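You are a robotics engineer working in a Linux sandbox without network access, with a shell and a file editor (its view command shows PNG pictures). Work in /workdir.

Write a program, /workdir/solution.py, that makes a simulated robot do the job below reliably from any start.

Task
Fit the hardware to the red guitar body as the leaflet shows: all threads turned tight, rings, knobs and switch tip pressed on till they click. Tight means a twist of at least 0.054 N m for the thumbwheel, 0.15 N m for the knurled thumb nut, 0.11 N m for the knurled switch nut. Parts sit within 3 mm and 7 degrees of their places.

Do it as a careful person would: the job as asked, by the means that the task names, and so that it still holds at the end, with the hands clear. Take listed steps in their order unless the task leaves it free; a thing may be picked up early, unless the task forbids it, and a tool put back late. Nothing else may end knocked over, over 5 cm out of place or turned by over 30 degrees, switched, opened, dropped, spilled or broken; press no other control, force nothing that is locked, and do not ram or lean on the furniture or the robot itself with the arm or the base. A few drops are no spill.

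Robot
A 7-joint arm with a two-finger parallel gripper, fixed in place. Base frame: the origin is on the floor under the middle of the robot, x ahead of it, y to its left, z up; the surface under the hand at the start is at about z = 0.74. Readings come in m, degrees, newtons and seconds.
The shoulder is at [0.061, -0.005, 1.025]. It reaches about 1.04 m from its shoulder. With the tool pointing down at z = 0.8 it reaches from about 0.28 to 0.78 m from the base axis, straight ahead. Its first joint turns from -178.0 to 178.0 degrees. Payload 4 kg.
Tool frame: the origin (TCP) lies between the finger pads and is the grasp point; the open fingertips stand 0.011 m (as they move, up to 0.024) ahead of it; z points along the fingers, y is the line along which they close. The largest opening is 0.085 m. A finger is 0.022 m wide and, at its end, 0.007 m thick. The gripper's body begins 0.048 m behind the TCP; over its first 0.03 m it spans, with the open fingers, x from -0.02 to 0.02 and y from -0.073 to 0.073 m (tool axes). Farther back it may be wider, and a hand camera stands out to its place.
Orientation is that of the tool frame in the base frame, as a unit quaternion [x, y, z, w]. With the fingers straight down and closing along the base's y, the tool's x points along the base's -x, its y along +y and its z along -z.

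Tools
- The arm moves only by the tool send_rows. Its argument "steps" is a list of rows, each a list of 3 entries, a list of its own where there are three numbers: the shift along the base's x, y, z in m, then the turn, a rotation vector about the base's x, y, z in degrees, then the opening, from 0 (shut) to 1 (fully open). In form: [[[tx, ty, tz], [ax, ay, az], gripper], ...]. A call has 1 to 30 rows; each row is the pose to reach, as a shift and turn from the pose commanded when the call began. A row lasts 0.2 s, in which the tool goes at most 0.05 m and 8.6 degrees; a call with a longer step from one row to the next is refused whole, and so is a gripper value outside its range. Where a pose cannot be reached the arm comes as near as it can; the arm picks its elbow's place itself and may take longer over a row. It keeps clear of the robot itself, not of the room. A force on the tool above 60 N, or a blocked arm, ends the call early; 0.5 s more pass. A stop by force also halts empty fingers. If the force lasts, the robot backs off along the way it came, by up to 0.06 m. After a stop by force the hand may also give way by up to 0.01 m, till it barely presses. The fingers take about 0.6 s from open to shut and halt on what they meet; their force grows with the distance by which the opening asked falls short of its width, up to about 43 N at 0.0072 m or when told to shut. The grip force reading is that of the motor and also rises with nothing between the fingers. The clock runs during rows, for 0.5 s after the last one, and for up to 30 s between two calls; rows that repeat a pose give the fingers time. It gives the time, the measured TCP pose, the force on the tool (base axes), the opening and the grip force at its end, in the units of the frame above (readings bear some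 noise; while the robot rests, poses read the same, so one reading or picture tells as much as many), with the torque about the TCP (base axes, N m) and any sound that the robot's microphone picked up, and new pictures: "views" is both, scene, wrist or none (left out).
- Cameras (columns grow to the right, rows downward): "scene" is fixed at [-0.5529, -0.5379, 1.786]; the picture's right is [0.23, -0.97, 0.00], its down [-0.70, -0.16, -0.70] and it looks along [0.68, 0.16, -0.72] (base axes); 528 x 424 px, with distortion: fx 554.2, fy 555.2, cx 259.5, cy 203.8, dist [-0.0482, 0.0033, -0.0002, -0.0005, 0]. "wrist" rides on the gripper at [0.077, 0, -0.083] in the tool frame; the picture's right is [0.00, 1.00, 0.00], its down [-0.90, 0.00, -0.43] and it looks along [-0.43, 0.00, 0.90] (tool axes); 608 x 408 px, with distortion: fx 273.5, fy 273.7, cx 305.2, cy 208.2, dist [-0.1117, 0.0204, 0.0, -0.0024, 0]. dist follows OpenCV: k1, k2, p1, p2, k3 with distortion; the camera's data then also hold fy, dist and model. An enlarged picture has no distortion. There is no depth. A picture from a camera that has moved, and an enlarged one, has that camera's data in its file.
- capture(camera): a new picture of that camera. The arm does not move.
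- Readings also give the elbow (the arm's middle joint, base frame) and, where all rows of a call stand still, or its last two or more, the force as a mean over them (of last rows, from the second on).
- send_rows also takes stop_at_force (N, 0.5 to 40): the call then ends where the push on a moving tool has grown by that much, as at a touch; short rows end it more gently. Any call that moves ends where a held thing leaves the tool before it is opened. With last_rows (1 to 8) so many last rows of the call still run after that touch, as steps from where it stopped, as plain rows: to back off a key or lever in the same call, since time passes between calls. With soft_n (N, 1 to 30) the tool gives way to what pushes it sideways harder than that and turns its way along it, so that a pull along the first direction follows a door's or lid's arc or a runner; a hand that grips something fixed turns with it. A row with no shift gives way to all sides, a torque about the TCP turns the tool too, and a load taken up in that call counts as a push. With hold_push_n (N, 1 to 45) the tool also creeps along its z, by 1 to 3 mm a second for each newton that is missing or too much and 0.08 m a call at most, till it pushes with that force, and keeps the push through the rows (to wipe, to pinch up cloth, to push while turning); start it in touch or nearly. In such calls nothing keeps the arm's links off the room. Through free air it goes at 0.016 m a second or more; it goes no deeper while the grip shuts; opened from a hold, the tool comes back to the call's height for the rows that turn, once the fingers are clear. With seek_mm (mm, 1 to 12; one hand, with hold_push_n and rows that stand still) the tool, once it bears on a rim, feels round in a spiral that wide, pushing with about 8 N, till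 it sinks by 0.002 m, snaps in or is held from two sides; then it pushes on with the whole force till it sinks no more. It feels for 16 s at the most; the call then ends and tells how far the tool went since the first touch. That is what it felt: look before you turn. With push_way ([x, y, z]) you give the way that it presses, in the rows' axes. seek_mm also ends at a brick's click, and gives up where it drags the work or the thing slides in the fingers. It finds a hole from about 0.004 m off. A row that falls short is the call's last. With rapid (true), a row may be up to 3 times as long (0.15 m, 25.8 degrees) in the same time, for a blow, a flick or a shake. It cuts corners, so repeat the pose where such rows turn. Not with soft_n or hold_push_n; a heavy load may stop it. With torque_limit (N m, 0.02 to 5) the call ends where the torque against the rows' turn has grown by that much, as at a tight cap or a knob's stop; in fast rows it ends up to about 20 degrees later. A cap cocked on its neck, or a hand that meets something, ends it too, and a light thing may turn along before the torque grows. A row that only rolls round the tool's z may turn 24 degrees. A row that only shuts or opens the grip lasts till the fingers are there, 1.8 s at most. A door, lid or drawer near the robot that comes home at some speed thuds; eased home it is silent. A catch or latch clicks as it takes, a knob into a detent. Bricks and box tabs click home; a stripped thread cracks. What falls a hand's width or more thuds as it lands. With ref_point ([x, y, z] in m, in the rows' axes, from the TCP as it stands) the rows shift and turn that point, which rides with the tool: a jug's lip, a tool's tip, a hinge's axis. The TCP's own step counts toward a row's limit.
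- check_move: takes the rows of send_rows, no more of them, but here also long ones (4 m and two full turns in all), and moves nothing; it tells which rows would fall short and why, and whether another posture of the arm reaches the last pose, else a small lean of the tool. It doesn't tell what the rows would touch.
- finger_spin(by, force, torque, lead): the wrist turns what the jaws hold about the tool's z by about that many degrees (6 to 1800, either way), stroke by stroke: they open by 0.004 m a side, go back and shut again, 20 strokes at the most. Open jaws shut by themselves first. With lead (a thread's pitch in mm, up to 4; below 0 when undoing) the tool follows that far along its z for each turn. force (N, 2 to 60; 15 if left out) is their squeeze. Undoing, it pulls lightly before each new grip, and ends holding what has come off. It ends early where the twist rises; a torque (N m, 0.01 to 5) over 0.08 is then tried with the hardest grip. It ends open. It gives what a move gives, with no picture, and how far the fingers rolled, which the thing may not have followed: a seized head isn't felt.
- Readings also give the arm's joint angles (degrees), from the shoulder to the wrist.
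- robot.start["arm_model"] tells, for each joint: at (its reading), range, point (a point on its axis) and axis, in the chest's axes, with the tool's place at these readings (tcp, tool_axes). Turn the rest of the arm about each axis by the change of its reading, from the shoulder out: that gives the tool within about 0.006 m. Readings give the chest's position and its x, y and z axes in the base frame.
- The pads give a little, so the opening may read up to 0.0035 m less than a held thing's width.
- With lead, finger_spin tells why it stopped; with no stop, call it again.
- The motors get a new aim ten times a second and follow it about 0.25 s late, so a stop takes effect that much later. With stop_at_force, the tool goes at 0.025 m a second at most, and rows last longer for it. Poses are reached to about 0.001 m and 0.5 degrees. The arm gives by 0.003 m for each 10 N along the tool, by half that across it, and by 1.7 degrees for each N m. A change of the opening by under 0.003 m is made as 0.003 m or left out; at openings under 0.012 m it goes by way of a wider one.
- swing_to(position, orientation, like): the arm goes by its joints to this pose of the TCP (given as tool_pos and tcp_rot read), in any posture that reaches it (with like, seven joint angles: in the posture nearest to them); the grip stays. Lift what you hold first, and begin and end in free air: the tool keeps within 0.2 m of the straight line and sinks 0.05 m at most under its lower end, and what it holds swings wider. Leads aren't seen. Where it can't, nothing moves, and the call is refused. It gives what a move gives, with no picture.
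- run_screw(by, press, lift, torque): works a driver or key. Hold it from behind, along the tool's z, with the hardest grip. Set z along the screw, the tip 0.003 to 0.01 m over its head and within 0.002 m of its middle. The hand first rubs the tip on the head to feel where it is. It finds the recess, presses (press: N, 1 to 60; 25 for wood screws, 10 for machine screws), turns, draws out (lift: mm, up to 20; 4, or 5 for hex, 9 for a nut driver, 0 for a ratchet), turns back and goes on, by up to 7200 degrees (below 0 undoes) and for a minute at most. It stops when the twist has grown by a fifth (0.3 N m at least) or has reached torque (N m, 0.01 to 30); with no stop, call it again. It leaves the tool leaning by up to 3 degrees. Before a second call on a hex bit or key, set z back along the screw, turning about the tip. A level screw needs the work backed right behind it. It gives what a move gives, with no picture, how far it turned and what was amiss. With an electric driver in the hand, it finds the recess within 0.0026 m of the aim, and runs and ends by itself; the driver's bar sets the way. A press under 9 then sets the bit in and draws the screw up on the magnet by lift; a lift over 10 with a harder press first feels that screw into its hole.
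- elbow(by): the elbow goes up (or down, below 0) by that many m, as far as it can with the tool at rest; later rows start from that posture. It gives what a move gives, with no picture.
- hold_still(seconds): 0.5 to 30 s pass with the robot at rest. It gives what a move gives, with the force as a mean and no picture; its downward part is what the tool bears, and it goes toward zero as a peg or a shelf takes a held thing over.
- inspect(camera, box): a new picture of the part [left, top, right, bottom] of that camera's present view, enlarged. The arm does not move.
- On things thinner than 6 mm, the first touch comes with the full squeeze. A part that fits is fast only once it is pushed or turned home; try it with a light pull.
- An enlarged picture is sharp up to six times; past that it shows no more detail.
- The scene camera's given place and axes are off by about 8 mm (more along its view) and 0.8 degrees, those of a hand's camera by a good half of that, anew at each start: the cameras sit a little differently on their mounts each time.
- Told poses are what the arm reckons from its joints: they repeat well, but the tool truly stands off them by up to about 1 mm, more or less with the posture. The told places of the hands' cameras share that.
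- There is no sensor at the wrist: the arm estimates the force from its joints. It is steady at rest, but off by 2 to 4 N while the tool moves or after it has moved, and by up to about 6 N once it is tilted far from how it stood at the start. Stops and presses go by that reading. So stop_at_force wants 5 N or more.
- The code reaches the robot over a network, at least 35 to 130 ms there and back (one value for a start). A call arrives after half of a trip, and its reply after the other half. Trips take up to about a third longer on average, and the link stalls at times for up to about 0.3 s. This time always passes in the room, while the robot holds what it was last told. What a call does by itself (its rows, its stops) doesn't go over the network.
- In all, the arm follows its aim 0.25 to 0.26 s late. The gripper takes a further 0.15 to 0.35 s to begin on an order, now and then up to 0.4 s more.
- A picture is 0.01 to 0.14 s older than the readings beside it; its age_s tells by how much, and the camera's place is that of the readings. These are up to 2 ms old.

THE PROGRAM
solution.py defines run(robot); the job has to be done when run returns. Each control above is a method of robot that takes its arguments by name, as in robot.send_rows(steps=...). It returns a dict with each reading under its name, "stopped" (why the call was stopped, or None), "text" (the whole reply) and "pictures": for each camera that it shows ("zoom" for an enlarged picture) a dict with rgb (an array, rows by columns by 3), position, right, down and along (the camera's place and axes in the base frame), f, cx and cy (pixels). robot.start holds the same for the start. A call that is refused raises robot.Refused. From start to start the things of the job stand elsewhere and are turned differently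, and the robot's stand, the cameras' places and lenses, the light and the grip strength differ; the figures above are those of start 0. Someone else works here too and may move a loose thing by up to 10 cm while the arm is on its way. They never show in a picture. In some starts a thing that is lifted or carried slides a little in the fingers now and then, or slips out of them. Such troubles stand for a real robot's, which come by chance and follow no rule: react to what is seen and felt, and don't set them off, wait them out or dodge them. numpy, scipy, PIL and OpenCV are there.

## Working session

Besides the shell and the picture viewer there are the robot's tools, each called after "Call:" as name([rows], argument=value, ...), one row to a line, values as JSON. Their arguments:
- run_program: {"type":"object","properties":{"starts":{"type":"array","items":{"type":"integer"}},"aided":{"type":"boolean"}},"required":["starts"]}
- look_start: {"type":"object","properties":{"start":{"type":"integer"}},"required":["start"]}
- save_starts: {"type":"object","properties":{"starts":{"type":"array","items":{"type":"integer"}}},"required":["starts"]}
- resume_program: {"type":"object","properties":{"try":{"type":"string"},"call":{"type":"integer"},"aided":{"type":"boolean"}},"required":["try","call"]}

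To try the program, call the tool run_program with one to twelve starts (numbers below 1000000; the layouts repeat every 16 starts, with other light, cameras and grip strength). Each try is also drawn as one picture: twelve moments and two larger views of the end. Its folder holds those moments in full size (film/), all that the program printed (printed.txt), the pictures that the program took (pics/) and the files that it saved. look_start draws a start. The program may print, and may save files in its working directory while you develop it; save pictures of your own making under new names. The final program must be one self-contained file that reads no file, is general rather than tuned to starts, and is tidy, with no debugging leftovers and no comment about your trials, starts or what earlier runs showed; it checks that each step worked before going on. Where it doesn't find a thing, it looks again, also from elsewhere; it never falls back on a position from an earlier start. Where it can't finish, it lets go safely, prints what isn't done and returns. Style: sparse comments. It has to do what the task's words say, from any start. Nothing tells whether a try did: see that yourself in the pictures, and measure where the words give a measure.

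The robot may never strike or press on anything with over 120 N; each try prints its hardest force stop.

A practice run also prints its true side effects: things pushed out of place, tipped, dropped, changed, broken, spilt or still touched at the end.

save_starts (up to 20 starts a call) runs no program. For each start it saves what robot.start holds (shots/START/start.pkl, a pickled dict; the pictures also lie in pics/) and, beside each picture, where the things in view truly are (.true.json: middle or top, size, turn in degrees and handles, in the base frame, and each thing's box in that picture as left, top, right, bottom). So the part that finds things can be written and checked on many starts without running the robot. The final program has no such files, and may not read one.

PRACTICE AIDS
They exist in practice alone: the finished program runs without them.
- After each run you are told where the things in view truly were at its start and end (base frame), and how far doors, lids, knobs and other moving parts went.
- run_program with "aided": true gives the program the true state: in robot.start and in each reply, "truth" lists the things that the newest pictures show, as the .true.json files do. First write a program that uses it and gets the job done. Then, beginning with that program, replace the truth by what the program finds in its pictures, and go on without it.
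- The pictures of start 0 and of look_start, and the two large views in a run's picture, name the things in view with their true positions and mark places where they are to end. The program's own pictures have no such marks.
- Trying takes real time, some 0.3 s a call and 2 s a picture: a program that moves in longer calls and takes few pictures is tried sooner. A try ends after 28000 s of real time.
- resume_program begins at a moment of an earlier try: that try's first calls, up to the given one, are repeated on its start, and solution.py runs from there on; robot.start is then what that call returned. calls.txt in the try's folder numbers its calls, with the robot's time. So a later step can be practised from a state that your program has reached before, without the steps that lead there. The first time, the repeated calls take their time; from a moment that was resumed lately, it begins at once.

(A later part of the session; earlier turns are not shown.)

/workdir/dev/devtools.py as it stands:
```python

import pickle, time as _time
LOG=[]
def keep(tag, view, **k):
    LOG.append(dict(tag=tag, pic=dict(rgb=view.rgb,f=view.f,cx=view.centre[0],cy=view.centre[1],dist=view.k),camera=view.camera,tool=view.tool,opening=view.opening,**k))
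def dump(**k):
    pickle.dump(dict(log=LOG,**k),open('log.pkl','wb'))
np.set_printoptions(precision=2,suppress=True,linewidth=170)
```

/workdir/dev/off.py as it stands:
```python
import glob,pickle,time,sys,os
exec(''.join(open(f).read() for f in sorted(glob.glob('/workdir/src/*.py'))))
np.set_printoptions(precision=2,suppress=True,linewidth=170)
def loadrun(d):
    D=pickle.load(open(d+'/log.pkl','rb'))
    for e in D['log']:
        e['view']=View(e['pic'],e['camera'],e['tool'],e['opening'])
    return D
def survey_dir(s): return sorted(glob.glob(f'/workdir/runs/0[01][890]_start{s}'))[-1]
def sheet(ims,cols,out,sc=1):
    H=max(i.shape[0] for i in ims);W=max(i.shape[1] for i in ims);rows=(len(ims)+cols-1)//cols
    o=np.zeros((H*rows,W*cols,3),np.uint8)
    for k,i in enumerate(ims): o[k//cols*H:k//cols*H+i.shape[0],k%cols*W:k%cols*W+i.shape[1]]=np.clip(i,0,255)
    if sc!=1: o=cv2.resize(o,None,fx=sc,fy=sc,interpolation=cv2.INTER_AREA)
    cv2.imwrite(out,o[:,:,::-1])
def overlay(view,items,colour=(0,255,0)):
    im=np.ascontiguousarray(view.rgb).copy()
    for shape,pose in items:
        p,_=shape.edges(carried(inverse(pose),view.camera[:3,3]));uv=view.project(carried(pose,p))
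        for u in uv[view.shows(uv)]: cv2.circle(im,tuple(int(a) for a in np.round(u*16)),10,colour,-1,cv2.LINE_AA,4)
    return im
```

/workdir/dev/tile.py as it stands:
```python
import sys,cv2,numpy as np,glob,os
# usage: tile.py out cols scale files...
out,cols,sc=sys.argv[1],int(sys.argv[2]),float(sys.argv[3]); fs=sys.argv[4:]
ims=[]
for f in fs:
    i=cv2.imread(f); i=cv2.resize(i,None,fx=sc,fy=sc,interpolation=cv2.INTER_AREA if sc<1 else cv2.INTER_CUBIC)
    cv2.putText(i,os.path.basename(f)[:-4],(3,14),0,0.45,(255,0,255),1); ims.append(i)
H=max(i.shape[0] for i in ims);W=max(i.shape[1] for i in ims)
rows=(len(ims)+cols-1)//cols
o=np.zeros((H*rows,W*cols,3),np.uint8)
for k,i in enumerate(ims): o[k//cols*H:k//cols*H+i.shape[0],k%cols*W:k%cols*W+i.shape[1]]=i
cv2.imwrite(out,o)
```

View /workdir/v/a.png

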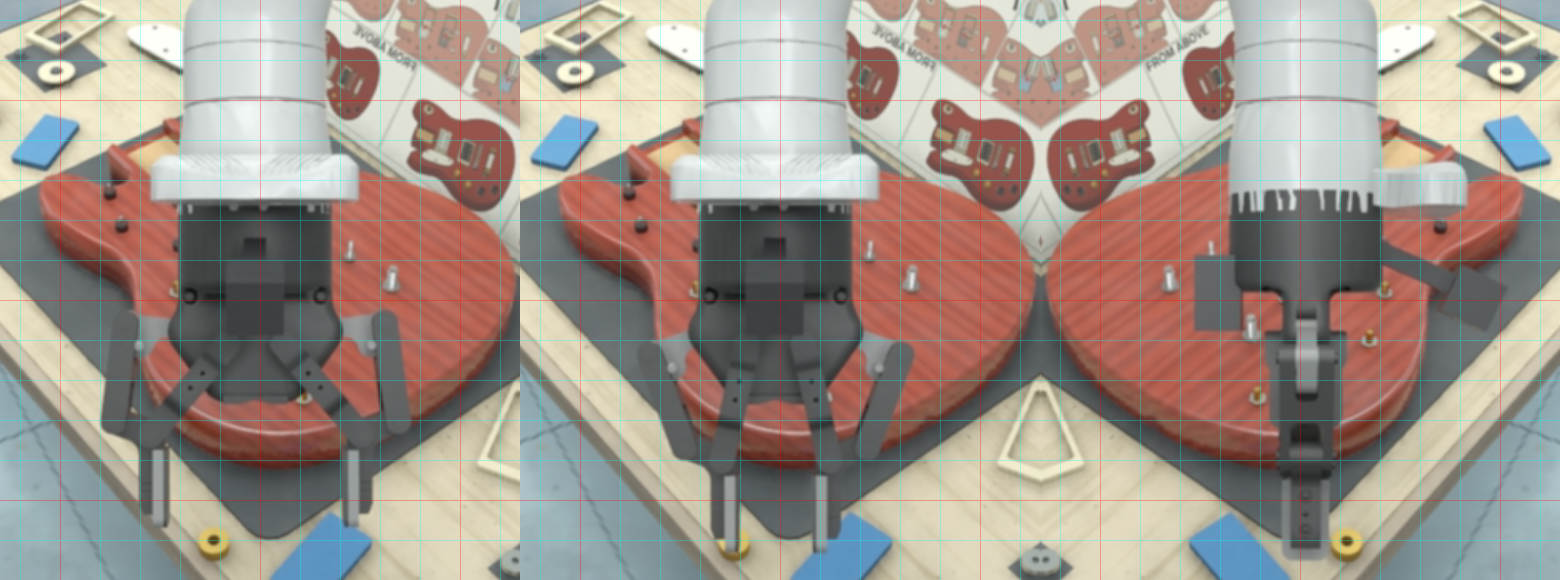

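View /workdir/v/b.png

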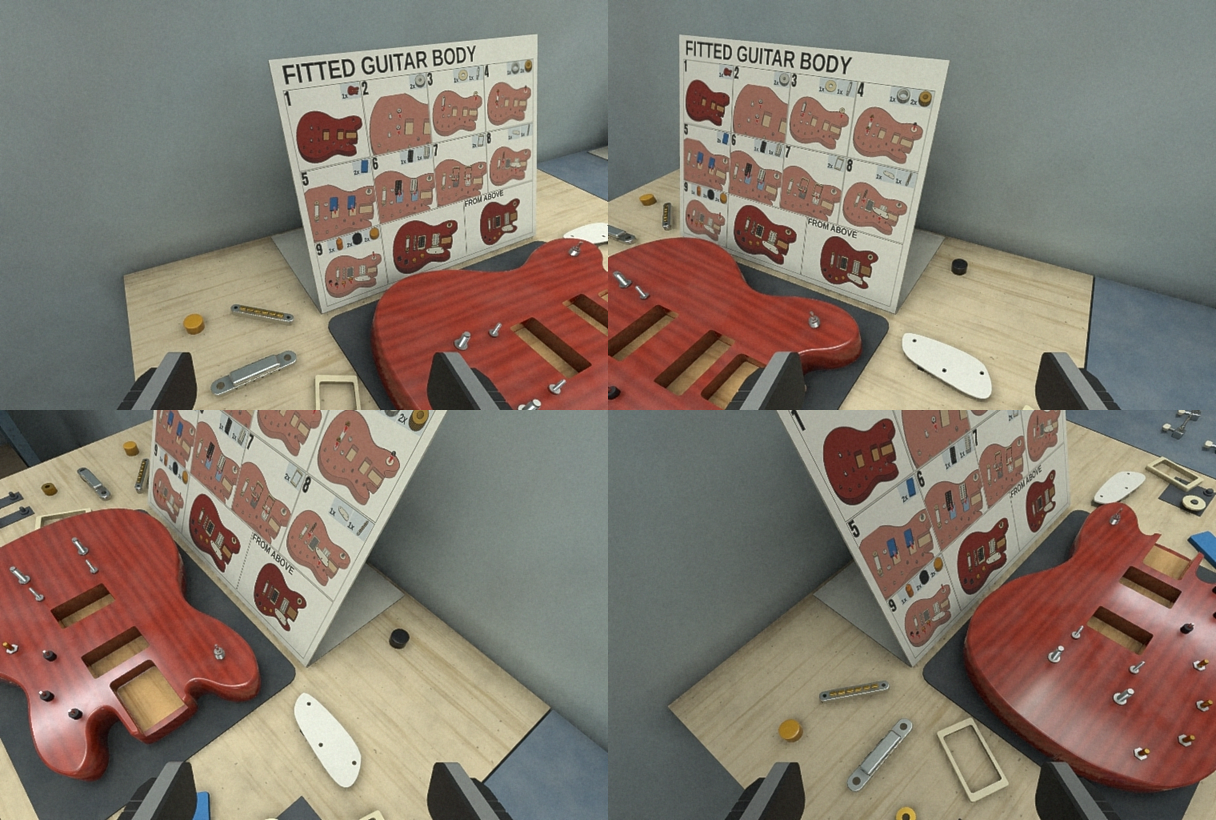

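```bash
cd /workdir && ls && cat mk.sh && wc -l src/*.py && cat src/10_geometry.py src/20_view.py
```

```text
dev
mk.sh
pics
runs
shots
solution.py
src
start0
v
#!/bin/bash
cd /workdir; cat src/*.py "$@" > solution.py; python3 -c "import ast;ast.parse(open('solution.py').read())"
  119 src/10_geometry.py
   84 src/20_view.py
   73 src/30_shapes.py
  152 src/40_fit.py
  134 src/60_hand.py
  562 total
"""Fits the hardware to the red guitar body in the leaflet's order."""
import cv2
import numpy as np
from scipy import fft
from scipy.spatial import ConvexHull
from scipy.spatial.transform import Rotation

MM = 1e-3
TABLE_Z = 0.74
BODY_HEIGHT = 0.045
UP = np.array([0.0, 0.0, 1.0])


class Setback(Exception):
    """A step did not work out; it may be tried again."""


# ---------------------------------------------------------------- geometry

def frame(p=(0, 0, 0), rot=None):
    T = np.eye(4)
    T[:3, 3] = p
    if rot is not None:
        T[:3, :3] = rot
    return T


def rotation(vector):
    return cv2.Rodrigues(np.asarray(vector, float))[0]


def rotvec(R):
    return Rotation.from_matrix(R[:3, :3]).as_rotvec()


def about(axis, degrees):
    return frame(rot=rotation(np.eye(3)[axis] * np.radians(degrees)))


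def level(p, yaw=0.0):
    return frame(p) @ about(2, yaw)


def nudge(v):
    return frame(v[:3], rotation(v[3:6]))


def inverse(T):
    return frame(-T[:3, :3].T @ T[:3, 3], T[:3, :3].T)


def carried(T, points):
    return np.asarray(points) @ T[:3, :3].T + T[:3, 3]


def lifted(T, height):
    return frame(UP * height) @ T


def unit(v):
    return v / (np.linalg.norm(v, axis=-1, keepdims=True) + 1e-12)


def wrapped(degrees, period=360.0):
    return (degrees + period / 2) % period - period / 2


def heading(v):
    return np.degrees(np.arctan2(v[1], v[0]))


def tilt_of(T):
    return np.degrees(np.arccos(np.clip(abs(T[2, 2]), 0, 1)))


def apart(A, B):
    return np.linalg.norm(A[:3, 3] - B[:3, 3])


def arc(a, b):
    """Rotation vector that takes direction a to b the short way."""
    axis = np.cross(a, b)
    return unit(axis) * np.arctan2(np.linalg.norm(axis), np.dot(a, b))


def pointing(p, yaw, lean=0.0):
    """Tool pose, fingers down, camera side toward yaw; lean tips the fingers toward that side."""
    return level(p, yaw) @ about(0, 180) @ about(1, lean)


def circle(diameter, x=0.0, y=0.0, n=36):
    t = np.arange(n) * 2 * np.pi / n
    return np.c_[x + diameter / 2 * np.cos(t), y + diameter / 2 * np.sin(t)]


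def rounded(a, b, r, x=0.0, y=0.0):
    corners = []
    for k, (sx, sy) in enumerate([(1, 1), (-1, 1), (-1, -1), (1, -1)]):
        t = np.linspace(0, np.pi / 2, 7) + k * np.pi / 2
        corners.append(np.c_[x + sx * (a / 2 - r) + r * np.cos(t), y + sy * (b / 2 - r) + r * np.sin(t)])
    return np.vstack(corners)


def along(outline, z, step):
    """Evenly spaced points and tangents (m) on a closed outline given in mm."""
    ring = np.vstack([outline, outline[:1]]).astype(float)
    s = np.r_[0, np.cumsum(np.linalg.norm(np.diff(ring, axis=0), axis=1))]
    n = max(12, int(s[-1] / step))
    at = (np.arange(n) + 0.5) * s[-1] / n

    def point(t):
        return np.c_[np.interp(t % s[-1], s, ring[:, 0]), np.interp(t % s[-1], s, ring[:, 1]), np.full(n, z)]
    return point(at) * MM, unit(point(at + 0.3) - point(at - 0.3))


def grid(xs, ys, z=0.0):
    x, y = np.meshgrid(xs, ys)
    return np.stack([x, y, np.full_like(x, z, dtype=float)], axis=-1)


# ---------------------------------------------------------------- pictures

NOMINAL_MOUNT = frame([0.077, 0, -0.0824]) @ about(1, -25.47) @ about(2, 90)


def told_pose(picture):
    axes = np.array([picture[k] for k in ("right", "down", "along")]).T
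    return frame(picture["position"], Rotation.from_matrix(axes).as_matrix())


class View:
    """A picture and the pose of its camera."""

    def __init__(self, picture, camera, tool=None, opening=None):
        self.rgb = picture["rgb"]
        self.smooth = cv2.GaussianBlur(self.rgb.astype(np.float32), (0, 0), 0.9)
        self.size = np.array(self.rgb.shape[1::-1])
        self.f = picture["f"]
        self.centre = np.array([picture["cx"], picture["cy"]])
        self.k = picture.get("dist", (0, 0))[:2]
        self.camera, self.tool, self.opening = camera, tool, opening
        self.clear = np.ones(self.rgb.shape[:2], np.uint8)
        if tool is not None:
            for box in finger_boxes(opening, 0.001):
                self.blank(carried(tool, box))

    def blank(self, corners):
        hull = cv2.convexHull(np.clip(self.project(corners), -9000, 9000).astype(np.int32))
        cv2.fillConvexPoly(self.clear, hull, 0)

    def project(self, points, camera=None):
        q = carried(inverse(self.camera if camera is None else camera), points)
        n = q[..., :2] / np.maximum(q[..., 2:], 0.005)
        if self.k[0]:
            r2 = np.minimum((n * n).sum(-1, keepdims=True), 2.0)
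            n = n * (1 + self.k[0] * r2 + self.k[1] * r2 * r2)
        return n * self.f + self.centre

    def shows(self, uv, margin=3):
        inside = ((uv >= margin) & (uv < self.size - 1 - margin)).all(-1)
        i = np.clip(uv, 0, self.size - 1).astype(int)
        return inside & (self.clear[i[..., 1], i[..., 0]] > 0)

    def sample(self, uv):
        flat = uv.astype(np.float32).reshape(len(uv), -1, 2)
        colours = cv2.remap(self.smooth, flat, None, cv2.INTER_LINEAR, borderMode=cv2.BORDER_REPLICATE)
        return colours.reshape(uv.shape[:-1] + (3,))

    def rectified(self, points):
        uv = self.project(points)
        return self.sample(uv), self.shows(uv)


def fingertip(opening):
    """How far the fingertips stand ahead of the TCP."""
    return 0.011 + np.sqrt(0.0575 ** 2 - (opening / 2 - 0.0055) ** 2) - 0.044


def box(x, y, z):
    return np.array([(a, b, c) for a in x for b in y for c in z], float)


def finger_boxes(opening, grow=0.0):
    """Corners of convex pieces that enclose the two fingers, in the tool frame."""
    tip, y = fingertip(opening), opening / 2
    pad = box([-0.011 - grow, 0.011 + grow], [y - grow / 2, y + 0.0075 + grow], [tip - 0.038, tip + grow])
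    back = np.vstack([box([-0.008 - grow, 0.008 + grow], [y + 0.006, y + 0.016 + grow], [tip - 0.012 + grow]),
                      box([-0.0135 - grow, 0.0135 + grow], [y, y + 0.021 + grow], [tip - 0.034])])
    link = np.vstack([box([-0.02, 0.02], [y, y + 0.024 + grow], [tip - 0.036]),
                      box([-0.02, 0.02], [0.0, y / 4 + 0.063], [-0.07])])
    return [piece * (1, side, 1) for piece in (pad, back, link) for side in (1, -1)]


def correlate(field, templates):
    """Slides each centred template over the field."""
    h, w = field.shape
    size = [fft.next_fast_len(n + len(templates[0])) for n in (h, w)]
    spectrum = fft.fft2(field.astype(np.complex64), size)
    for template in templates:
        c = len(template) // 2
        kernel = fft.fft2(np.conj(template[::-1, ::-1]).astype(np.complex64), size)
        yield fft.ifft2(spectrum * kernel).real[c:c + h, c:c + w]
```

```bash
cd /workdir && cat src/30_shapes.py src/40_fit.py src/60_hand.py
```

```text
# ---------------------------------------------------------------- shapes (mm, z up from the foot)

class Solid:
    """A convex prism, or a cone where the upper outline is scaled."""

    def __init__(self, outline, z0, z1, taper=1.0, step=1.5, foot=True):
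        self.outline, self.z0, self.z1, self.foot = np.asarray(outline, float), z0, z1, foot
        self.lower, self.tangent = along(self.outline, z0, step)
        middle = self.outline.mean(0) * MM
        self.upper = np.c_[middle + (self.lower[:, :2] - middle) * taper, np.full(len(self.lower), z1 * MM)]
        self.normal = unit(np.cross(self.tangent, self.upper - self.lower))
        self.round = np.ptp(np.linalg.norm(self.outline - self.outline.mean(0), axis=1)) < 0.1
        self.rungs = np.linspace(0, 1, int((z1 - z0) / step) + 2)[1:-1, None]
        thin = max(1, len(self.lower) // 40)
        self.corners = np.vstack([self.lower[::thin], self.upper[::thin]])
        self.planes = np.unique(ConvexHull(self.corners).equations.round(6), axis=0)

    def edges(self, eye):
        facing = ((eye - self.lower) * self.normal).sum(1)
        front = facing > 0
        top = front | (eye[2] > self.z1 * MM)
        foot = (front | (eye[2] < self.z0 * MM)) & self.foot
        yield self.upper[top], self.tangent[top]
        yield self.lower[foot], self.tangent[foot]
        if self.round:
            for i in np.flatnonzero(front != np.roll(front, 1)):
                w = facing[i] / (facing[i] - facing[i - 1])
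                a, b = ((1 - w) * ring[i] + w * ring[i - 1] for ring in (self.lower, self.upper))
                yield a + self.rungs * (b - a), np.tile(unit(b - a), (len(self.rungs), 1))

    def hides(self, points, eye):
        depth = points @ self.planes[:, :3].T + self.planes[:, 3] + 0.3 * MM
        rate = (eye - points) @ self.planes[:, :3].T
        t = -depth / np.where(np.abs(rate) < 1e-12, 1e-12, rate)
        return np.where(rate < 0, t, 0).max(1).clip(0) < np.where(rate >= 0, t, 1).min(1)


class Shape:
    """Solids, and lines drawn on their tops (holes, studs)."""

    def __init__(self, solids, marks=(), step=1.2):
        self.solids = solids
        self.marks = [along(outline, z, step) for outline, z in marks]

    def edges(self, eye):
        groups = [(None, p, t) for p, t in self.marks if eye[2] > p[0, 2]]
        groups += [(solid, p, t) for solid in self.solids for p, t in solid.edges(eye)]
        points, tangents = [], []
        for owner, p, t in groups:
            for solid in self.solids:
                if solid is not owner and len(p):
                    free = ~solid.hides(p, eye)
                    p, t = p[free], t[free]
            points.append(p)
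            tangents.append(t)
        return np.vstack(points), np.vstack(tangents)


BODY_OUTLINE = np.array([
    (-224, 0), (-219, -58), (-203, -102), (-178, -134), (-150, -152), (-120, -156), (-88, -153), (-55, -141),
    (-20, -118), (15, -103), (45, -104), (80, -113), (115, -118), (141, -112), (150, -96), (138, -80),
    (110, -66), (101, -52), (110, -37), (152, -33), (152, 30), (140, 55), (172, 78), (182, 102), (165, 123),
    (135, 130), (100, 125), (65, 113), (30, 107), (-5, 115), (-45, 138), (-80, 152), (-115, 157), (-148, 152),
    (-178, 136), (-203, 104), (-219, 60)], float)
STUDS = [(-133, 41), (-133, -41)]
POSTS = [(-89, 37), (-89, -37)]
SWITCH = (128.7, 92)
POTS = [(-177, -84), (-134, -113), (-83, -113), (-35, -92)]
PEGS = [(5, -61), (53, -84), (93, -69)]
CAVITIES = [(-45, 0), (45, 0)]
CAVITY_RIMS = Shape([], [(rounded(39.3, 71.3, 3, *at), 0) for at in CAVITIES], step=2.5)


# ---------------------------------------------------------------- fitting shapes to pictures

def edge_field(rgb, seen, soft):
    """Saturated edge strength with twice the edge's direction as its phase."""
    gx, gy = (cv2.Sobel(rgb, cv2.CV_32F, *d) / 8 for d in ((1, 0), (0, 1)))
    z = (gx * gx - gy * gy).sum(-1) + 2j * (gx * gy).sum(-1)
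    return z / (np.abs(z) + soft ** 2) * cv2.erode(seen.astype(np.uint8), np.ones((3, 3)))


def edge_template(points, tangents, step, radius):
    template = np.zeros((2 * radius + 1,) * 2, np.complex64)
    uv = points[:, :2] / step + radius
    phase = -np.exp(2j * np.arctan2(tangents[:, 1], tangents[:, 0])) / len(uv)
    i, w = np.floor(uv).astype(int), uv % 1
    for a in (0, 1):
        for b in (0, 1):
            np.add.at(template, (i[:, 1] + b, i[:, 0] + a), phase * abs(1 - a - w[:, 0]) * abs(1 - b - w[:, 1]))
    return template


def nearest_edges(view, uv, normal, reach):
    """Offset along each normal to the likeliest edge, and that edge's contrast."""
    d = np.arange(-reach - 1.5, reach + 1.6, 0.5)
    line = uv[:, None] + d[:, None] * normal[:, None]
    side = 1.5 * normal[:, None, ::-1] * (-1, 1)
    colours = (view.sample(line - side) + view.sample(line) + view.sample(line + side)) / 3
    g = np.linalg.norm(colours[:, 2:] - colours[:, :-2], axis=2)
    mid, d = g[:, 1:-1], d[2:-2]
    merit = ((mid >= g[:, 2:]) & (mid >= g[:, :-2])) * np.sqrt(mid) * np.exp(-(d / reach) ** 2)
    i, n = merit.argmax(1), np.arange(len(uv))
    a, b, c = g[n, i], g[n, i + 1], g[n, i + 2]
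    offset = d[i] + 0.5 * np.clip(0.5 * (a - c) / np.minimum(a - 2 * b + c, -1e-6), -1, 1)
    return offset, b * (merit[n, i] > 0)


class Match:
    """The visible edges of a posed shape, paired with edges in a view."""

    def __init__(self, view, shape, pose, reach):
        self.view = view
        eye = carried(inverse(pose), view.camera[:3, 3])
        points, tangents = shape.edges(eye)
        uv = view.project(carried(pose, points))
        seen = view.shows(uv)
        self.share = seen.mean()
        self.points, uv = points[seen], uv[seen]
        self.scale = view.f / np.linalg.norm(eye - points.mean(0))
        self.reach = max(2.0, reach * self.scale)
        way = unit(view.project(carried(pose, self.points + 1e-4 * tangents[seen])) - uv)
        self.normal = way[:, ::-1] * (1, -1)
        self.offset = self.contrast = np.zeros(0)
        if len(uv):
            self.offset, self.contrast = nearest_edges(view, uv, self.normal, self.reach)
        self.target = uv + self.offset[:, None] * self.normal
        self.weight = self.contrast ** 2 / (self.contrast ** 2 + 16)

    def misses(self, pose, camera=None):
        return ((self.view.project(carried(pose, self.points), camera) - self.target) * self.normal).sum(1)


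def settle(misses, weight, scale, x, centre, spread, rounds=3):
    """Robust least squares with a Gaussian prior on x."""
    for _ in range(rounds):
        r = misses(x)
        J = np.array([misses(x + e) - r for e in np.eye(len(x)) * 1e-6]).T / 1e-6
        w = weight / (scale ** 2 + r ** 2)
        x = x - np.linalg.solve(J.T @ (J * w[:, None]) + np.diag(spread ** -2.0),
                                J.T @ (w * r) + (x - centre) / spread ** 2)
    return x


def support(views, shape, pose):
    """Share of the shape's visible edges that the pictures bear out."""
    hits = []
    for view in views:
        m = Match(view, shape, pose, 0.8 * MM)
        hits.append(m.weight * (np.abs(m.offset) < max(1.0, 0.35 * MM * m.scale)))
    hits = np.concatenate(hits)
    return hits.mean() if len(hits) > 10 else 0.0


def refine(views, shape, pose, spread, reaches=(2.5, 1.5, 0.8, 0.5), axes=np.eye(4)):
    """Fits a pose; spread is its doubt in mm and degrees along axes given in the shape's frame."""
    spread = np.maximum(np.r_[np.multiply(spread[:3], MM), np.radians(spread[3:])], 1e-6)
    x, before, after = np.zeros(6), pose @ axes, inverse(axes)

    def posed(v):
        return before @ nudge(v) @ after
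    for reach in reaches:
        matches = [m for m in (Match(view, shape, posed(x), reach * MM) for view in views) if len(m.points)]
        if not matches:
            break
        x = settle(lambda v: np.concatenate([m.misses(posed(v)) for m in matches]),
                   np.concatenate([m.weight for m in matches]),
                   np.concatenate([np.full(len(m.points), max(0.6, m.reach / 4)) for m in matches]),
                   x, np.zeros(6), spread)
    return posed(x)


def rough_body(view):
    """The body's pose from its red silhouette."""
    step = 0.006
    xs, ys = np.arange(-0.7, 1.1, step), np.arange(-1.0, 1.0, step)
    rgb, seen = view.rectified(grid(xs, ys, TABLE_Z + 0.8 * BODY_HEIGHT))
    red = np.clip((rgb[..., 0] / (rgb[..., 1:].max(-1) + 8) - 1.15) / 0.35, 0, 1)
    yaws = np.arange(-180, 180, 3)
    templates = []
    for yaw in yaws:
        corners = BODY_OUTLINE @ about(2, yaw)[:2, :2].T * MM / step + 45
        inside = cv2.fillPoly(np.zeros((91, 91), np.uint8), [np.int32(np.round(corners))], 1)
        templates.append((2.0 * inside - cv2.dilate(inside, np.ones((7, 7)))) / inside.sum())
    scores = correlate((2 * red - 1) * seen, templates)
    score, yaw, at = max((s.max(), yaw, s.argmax()) for yaw, s in zip(yaws, scores))
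    row, col = divmod(at, len(xs))
    return score, level([xs[col], ys[row], TABLE_Z + BODY_HEIGHT], yaw)


def locate_body(view, guess, reach=0.03, turn=8, heights=range(-20, 21, 4)):
    """The body's pose from the rims of its two pickup cavities."""
    step = 0.001
    span = np.arange(-0.08 - reach, 0.08 + reach, step)
    points, tangents = CAVITY_RIMS.edges(UP)
    yaws = np.arange(-turn, turn + 0.1, 1.0)
    templates = [edge_template(carried(about(2, a), points), carried(about(2, a), tangents), step, 80) for a in yaws]
    found = []
    for z in np.multiply(heights, MM):
        field = edge_field(*view.rectified(carried(guess, grid(span, span, z))), soft=6)
        _, yaw, at = max((s.max(), yaw, s.argmax()) for yaw, s in zip(yaws, correlate(field, templates)))
        row, col = divmod(at, len(span))
        pose = refine([view], CAVITY_RIMS, guess @ level([span[col], span[row], z], yaw), (5, 5, 5, 0.5, 0.5, 3))
        found.append((support([view], CAVITY_RIMS, pose), pose))
    return max(found, key=lambda f: f[0])


def calibrate(views, poses):
    """The hand camera's mount and the body's pose that suit all the views."""
    def mount(v):
        return NOMINAL_MOUNT @ nudge(v[:6])

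    def body(v):
        return start @ nudge(v[6:])
    start = level(np.r_[np.mean([T[:2, 3] for T in poses], 0), TABLE_Z + BODY_HEIGHT], heading(poses[0][:3, 0]))
    matches = [Match(view, CAVITY_RIMS, pose, 0.6 * MM) for view, pose in zip(views, poses)]
    spread = np.r_[[0.005] * 3, [0.01] * 3, 0.05, 0.05, 2e-5, 2e-5, 2e-5, 0.1]
    x = np.zeros(12)
    for scale in (30, 5, 1):
        x = settle(lambda v: np.concatenate([m.misses(body(v), m.view.tool @ mount(v)) for m in matches]),
                   np.concatenate([m.weight for m in matches]), scale, x, np.zeros(12), spread)
    error = max(np.median(np.abs(m.misses(body(x), m.view.tool @ mount(x)))) / m.scale for m in matches)
    return mount(x), body(x), error


# ---------------------------------------------------------------- the arm

FULL_OPENING = 0.085


class Hand:
    """Moves the tool and takes pictures with its camera."""

    def __init__(self, robot):
        self.robot, self.reply = robot, robot.start
        self.order = robot.start["grip_width"]
        self.mount = NOMINAL_MOUNT
        self.lens = robot.start["pictures"]["wrist"]
        self.offsets = []
        model = robot.start["arm_model"]
        shoulder, elbow, wrist = (np.array(model["point"][i]) for i in (1, 3, 5))
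        self.shoulder = np.r_[model["point"][0][:2], shoulder[2]] + robot.start["chest position"]
        self.links = [np.linalg.norm(v) for v in (elbow - shoulder, wrist - elbow, model["tcp"] - wrist)]

    @property
    def pose(self):
        return frame(self.reply["tool_pos"], Rotation.from_quat(self.reply["tcp_rot"]).as_matrix())

    @property
    def width(self):
        return self.reply["grip_width"]

    def bearing(self, p):
        return heading(p - self.shoulder)

    def wrist(self, T):
        return T[:3, 3] - self.links[2] * T[:3, 2] - self.shoulder

    def joints(self, T):
        """Joint angles for a pose with the elbow up, or None where it is out of comfortable reach."""
        upper, fore, _ = self.links
        w = self.wrist(T)
        d = np.linalg.norm(w)
        if not 0.27 < d < upper + fore - 0.012 or np.hypot(w[0], w[1]) < 0.17:
            return None
        bend = np.degrees(np.arccos((d * d - upper ** 2 - fore ** 2) / (2 * upper * fore)))
        raised = np.degrees(np.arccos(w[2] / d) - np.arccos((d * d + upper ** 2 - fore ** 2) / (2 * d * upper)))
        R = ((about(2, heading(w)) @ about(1, raised + bend)).T @ T @ about(2, 180))[:3, :3]
        roll, pitch, spin = heading(R[:, 2]), np.degrees(np.arccos(R[2, 2])), heading(R[2] * (-1, 1, 1))
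        if abs(roll) > 100 or not 12 < pitch < 111 or abs(spin) > 155:
            return None
        return [heading(w), raised, 0.0, bend, -roll, pitch, -spin]

    def within_reach(self, T):
        """The pose, drawn toward the shoulder if need be."""
        w = self.wrist(T)
        room = np.sqrt(max((sum(self.links[:2]) - 0.013) ** 2 - w[2] ** 2, 0.01))
        excess = max(0.0, np.hypot(w[0], w[1]) - room)
        return frame(-excess * unit(w * (1, 1, 0))) @ T

    def send(self, poses, **options):
        now = self.pose
        grip = float(np.clip(self.order / FULL_OPENING, 0, 1))
        rows = [[(T[:3, 3] - now[:3, 3]).tolist(), np.degrees(rotvec(T @ inverse(now))).tolist(), grip]
                for T in poses]
        self.reply = self.robot.send_rows(steps=rows, **options)
        return self.reply["stopped"]

    def line(self, goal, step=0.03, **options):
        """Goes straight to a nearby pose."""
        now = self.pose
        shift, turn = goal[:3, 3] - now[:3, 3], rotvec(goal @ inverse(now))
        n = int(min(29, 1 + max(np.linalg.norm(shift) / step, np.degrees(np.linalg.norm(turn)) / 8)))
        poses = [frame(now[:3, 3] + shift * s, rotation(turn * s) @ now[:3, :3]) for s in np.arange(1, n + 1) / n]
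        return self.send(poses + poses[-1:], **options)

    def unwound(self, T):
        """Position, lean and yaw of a pose, the yaw counted the way the wrist can turn."""
        lean = arc(-UP, T[:3, 2])
        bearing = self.bearing(T[:3, 3])
        yaw = bearing + wrapped(heading(rotation(-lean) @ T[:3, 0]) - bearing)
        return np.r_[T[:3, 3], np.degrees(lean[:2]), yaw]

    def follow(self, waypoints):
        """Goes through free air by way of the given poses."""
        states = [self.unwound(T) for T in [self.pose] + waypoints]
        poses = []
        for a, b in zip(states, states[1:]):
            turn = np.linalg.norm(b[3:5] - a[3:5]) + abs(b[5] - a[5])
            n = int(1 + max(np.linalg.norm(b[:3] - a[:3]) / 0.03, turn / 7.5))
            for s in np.linspace(a, b, n + 1)[1:]:
                lean = rotation(np.radians([s[3], s[4], 0]))
                poses.append(self.within_reach(frame(s[:3], lean @ pointing(s[:3], s[5])[:3, :3])))
        poses[-1:] = [waypoints[-1]] * 2
        for i in range(0, len(poses), 22):
            if self.send(poses[i:i + 22]):
                raise Setback(f"the arm was stopped on its way ({self.reply['stopped']})")

    def swing(self, T):
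        """Goes to a pose by the joints, ending with the elbow up."""
        self.reply = self.robot.swing_to(position=T[:3, 3].tolist(), like=[float(a) for a in self.joints(T)],
                                         orientation=Rotation.from_matrix(T[:3, :3]).as_quat().tolist())

    def open(self, opening):
        self.order = opening
        self.send([self.pose] * 3)

    def wrap(self, picture):
        camera = told_pose(picture)
        tool = camera @ inverse(NOMINAL_MOUNT)
        self.offsets.append(tool[:3, 3] - self.reply["tool_pos"])
        tool[:3, 3] = self.reply["tool_pos"] + (self.offsets[-1] - np.mean(self.offsets, 0)) / 2
        return View(picture, tool @ self.mount, tool, self.width)

    def zoom(self, centre, half):
        """The enlarged picture round a pixel of the hand camera."""
        size = np.array(self.lens["rgb"].shape[1::-1])
        half = np.clip(half, size / 12, size / 2)
        centre = np.clip(centre, half, size - half)
        corners = np.r_[centre - half, centre + half].round()
        return self.robot.inspect(camera="wrist", box=[int(c) for c in corners])["pictures"]["zoom"]

    def look(self, points):
        """A view that takes in the given points."""
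        uv = View(self.lens, self.pose @ self.mount).project(np.asarray(points))
        return self.wrap(self.zoom((uv.min(0) + uv.max(0)) / 2, np.ptp(uv, axis=0) / 2))

    def aimed(self, target, distance, yaw, lean):
        """A pose whose camera faces the target, leaning more or turning outward where the reach asks for it."""
        outward = self.bearing(target)
        for share in np.linspace(0, 1, 21):
            T = pointing((0, 0, 0), yaw + share * wrapped(outward - yaw), lean + share * (55 - lean))
            camera = T @ self.mount
            T[:3, 3] = target - distance * camera[:3, 2] - camera[:3, 3]
            if self.joints(T):
                return T
        return self.within_reach(T)
```

```bash
cd /workdir && cat devtools.py e4.py off.py tile.py; ls runs | head -50
```

```text
002_start1
003_start1
004_start1
005_start1
006_start1
008_start1
008_start11
009_start0
009_start2
009_start3
009_start4
009_start5
009_start6
009_start7
009_start8
010_start10
010_start11
010_start12
010_start13
010_start14
010_start15
010_start9
011_start1cat: devtools.py: No such file or directory
cat: e4.py: No such file or directory
cat: off.py: No such file or directory
cat: tile.py: No such file or directory
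```

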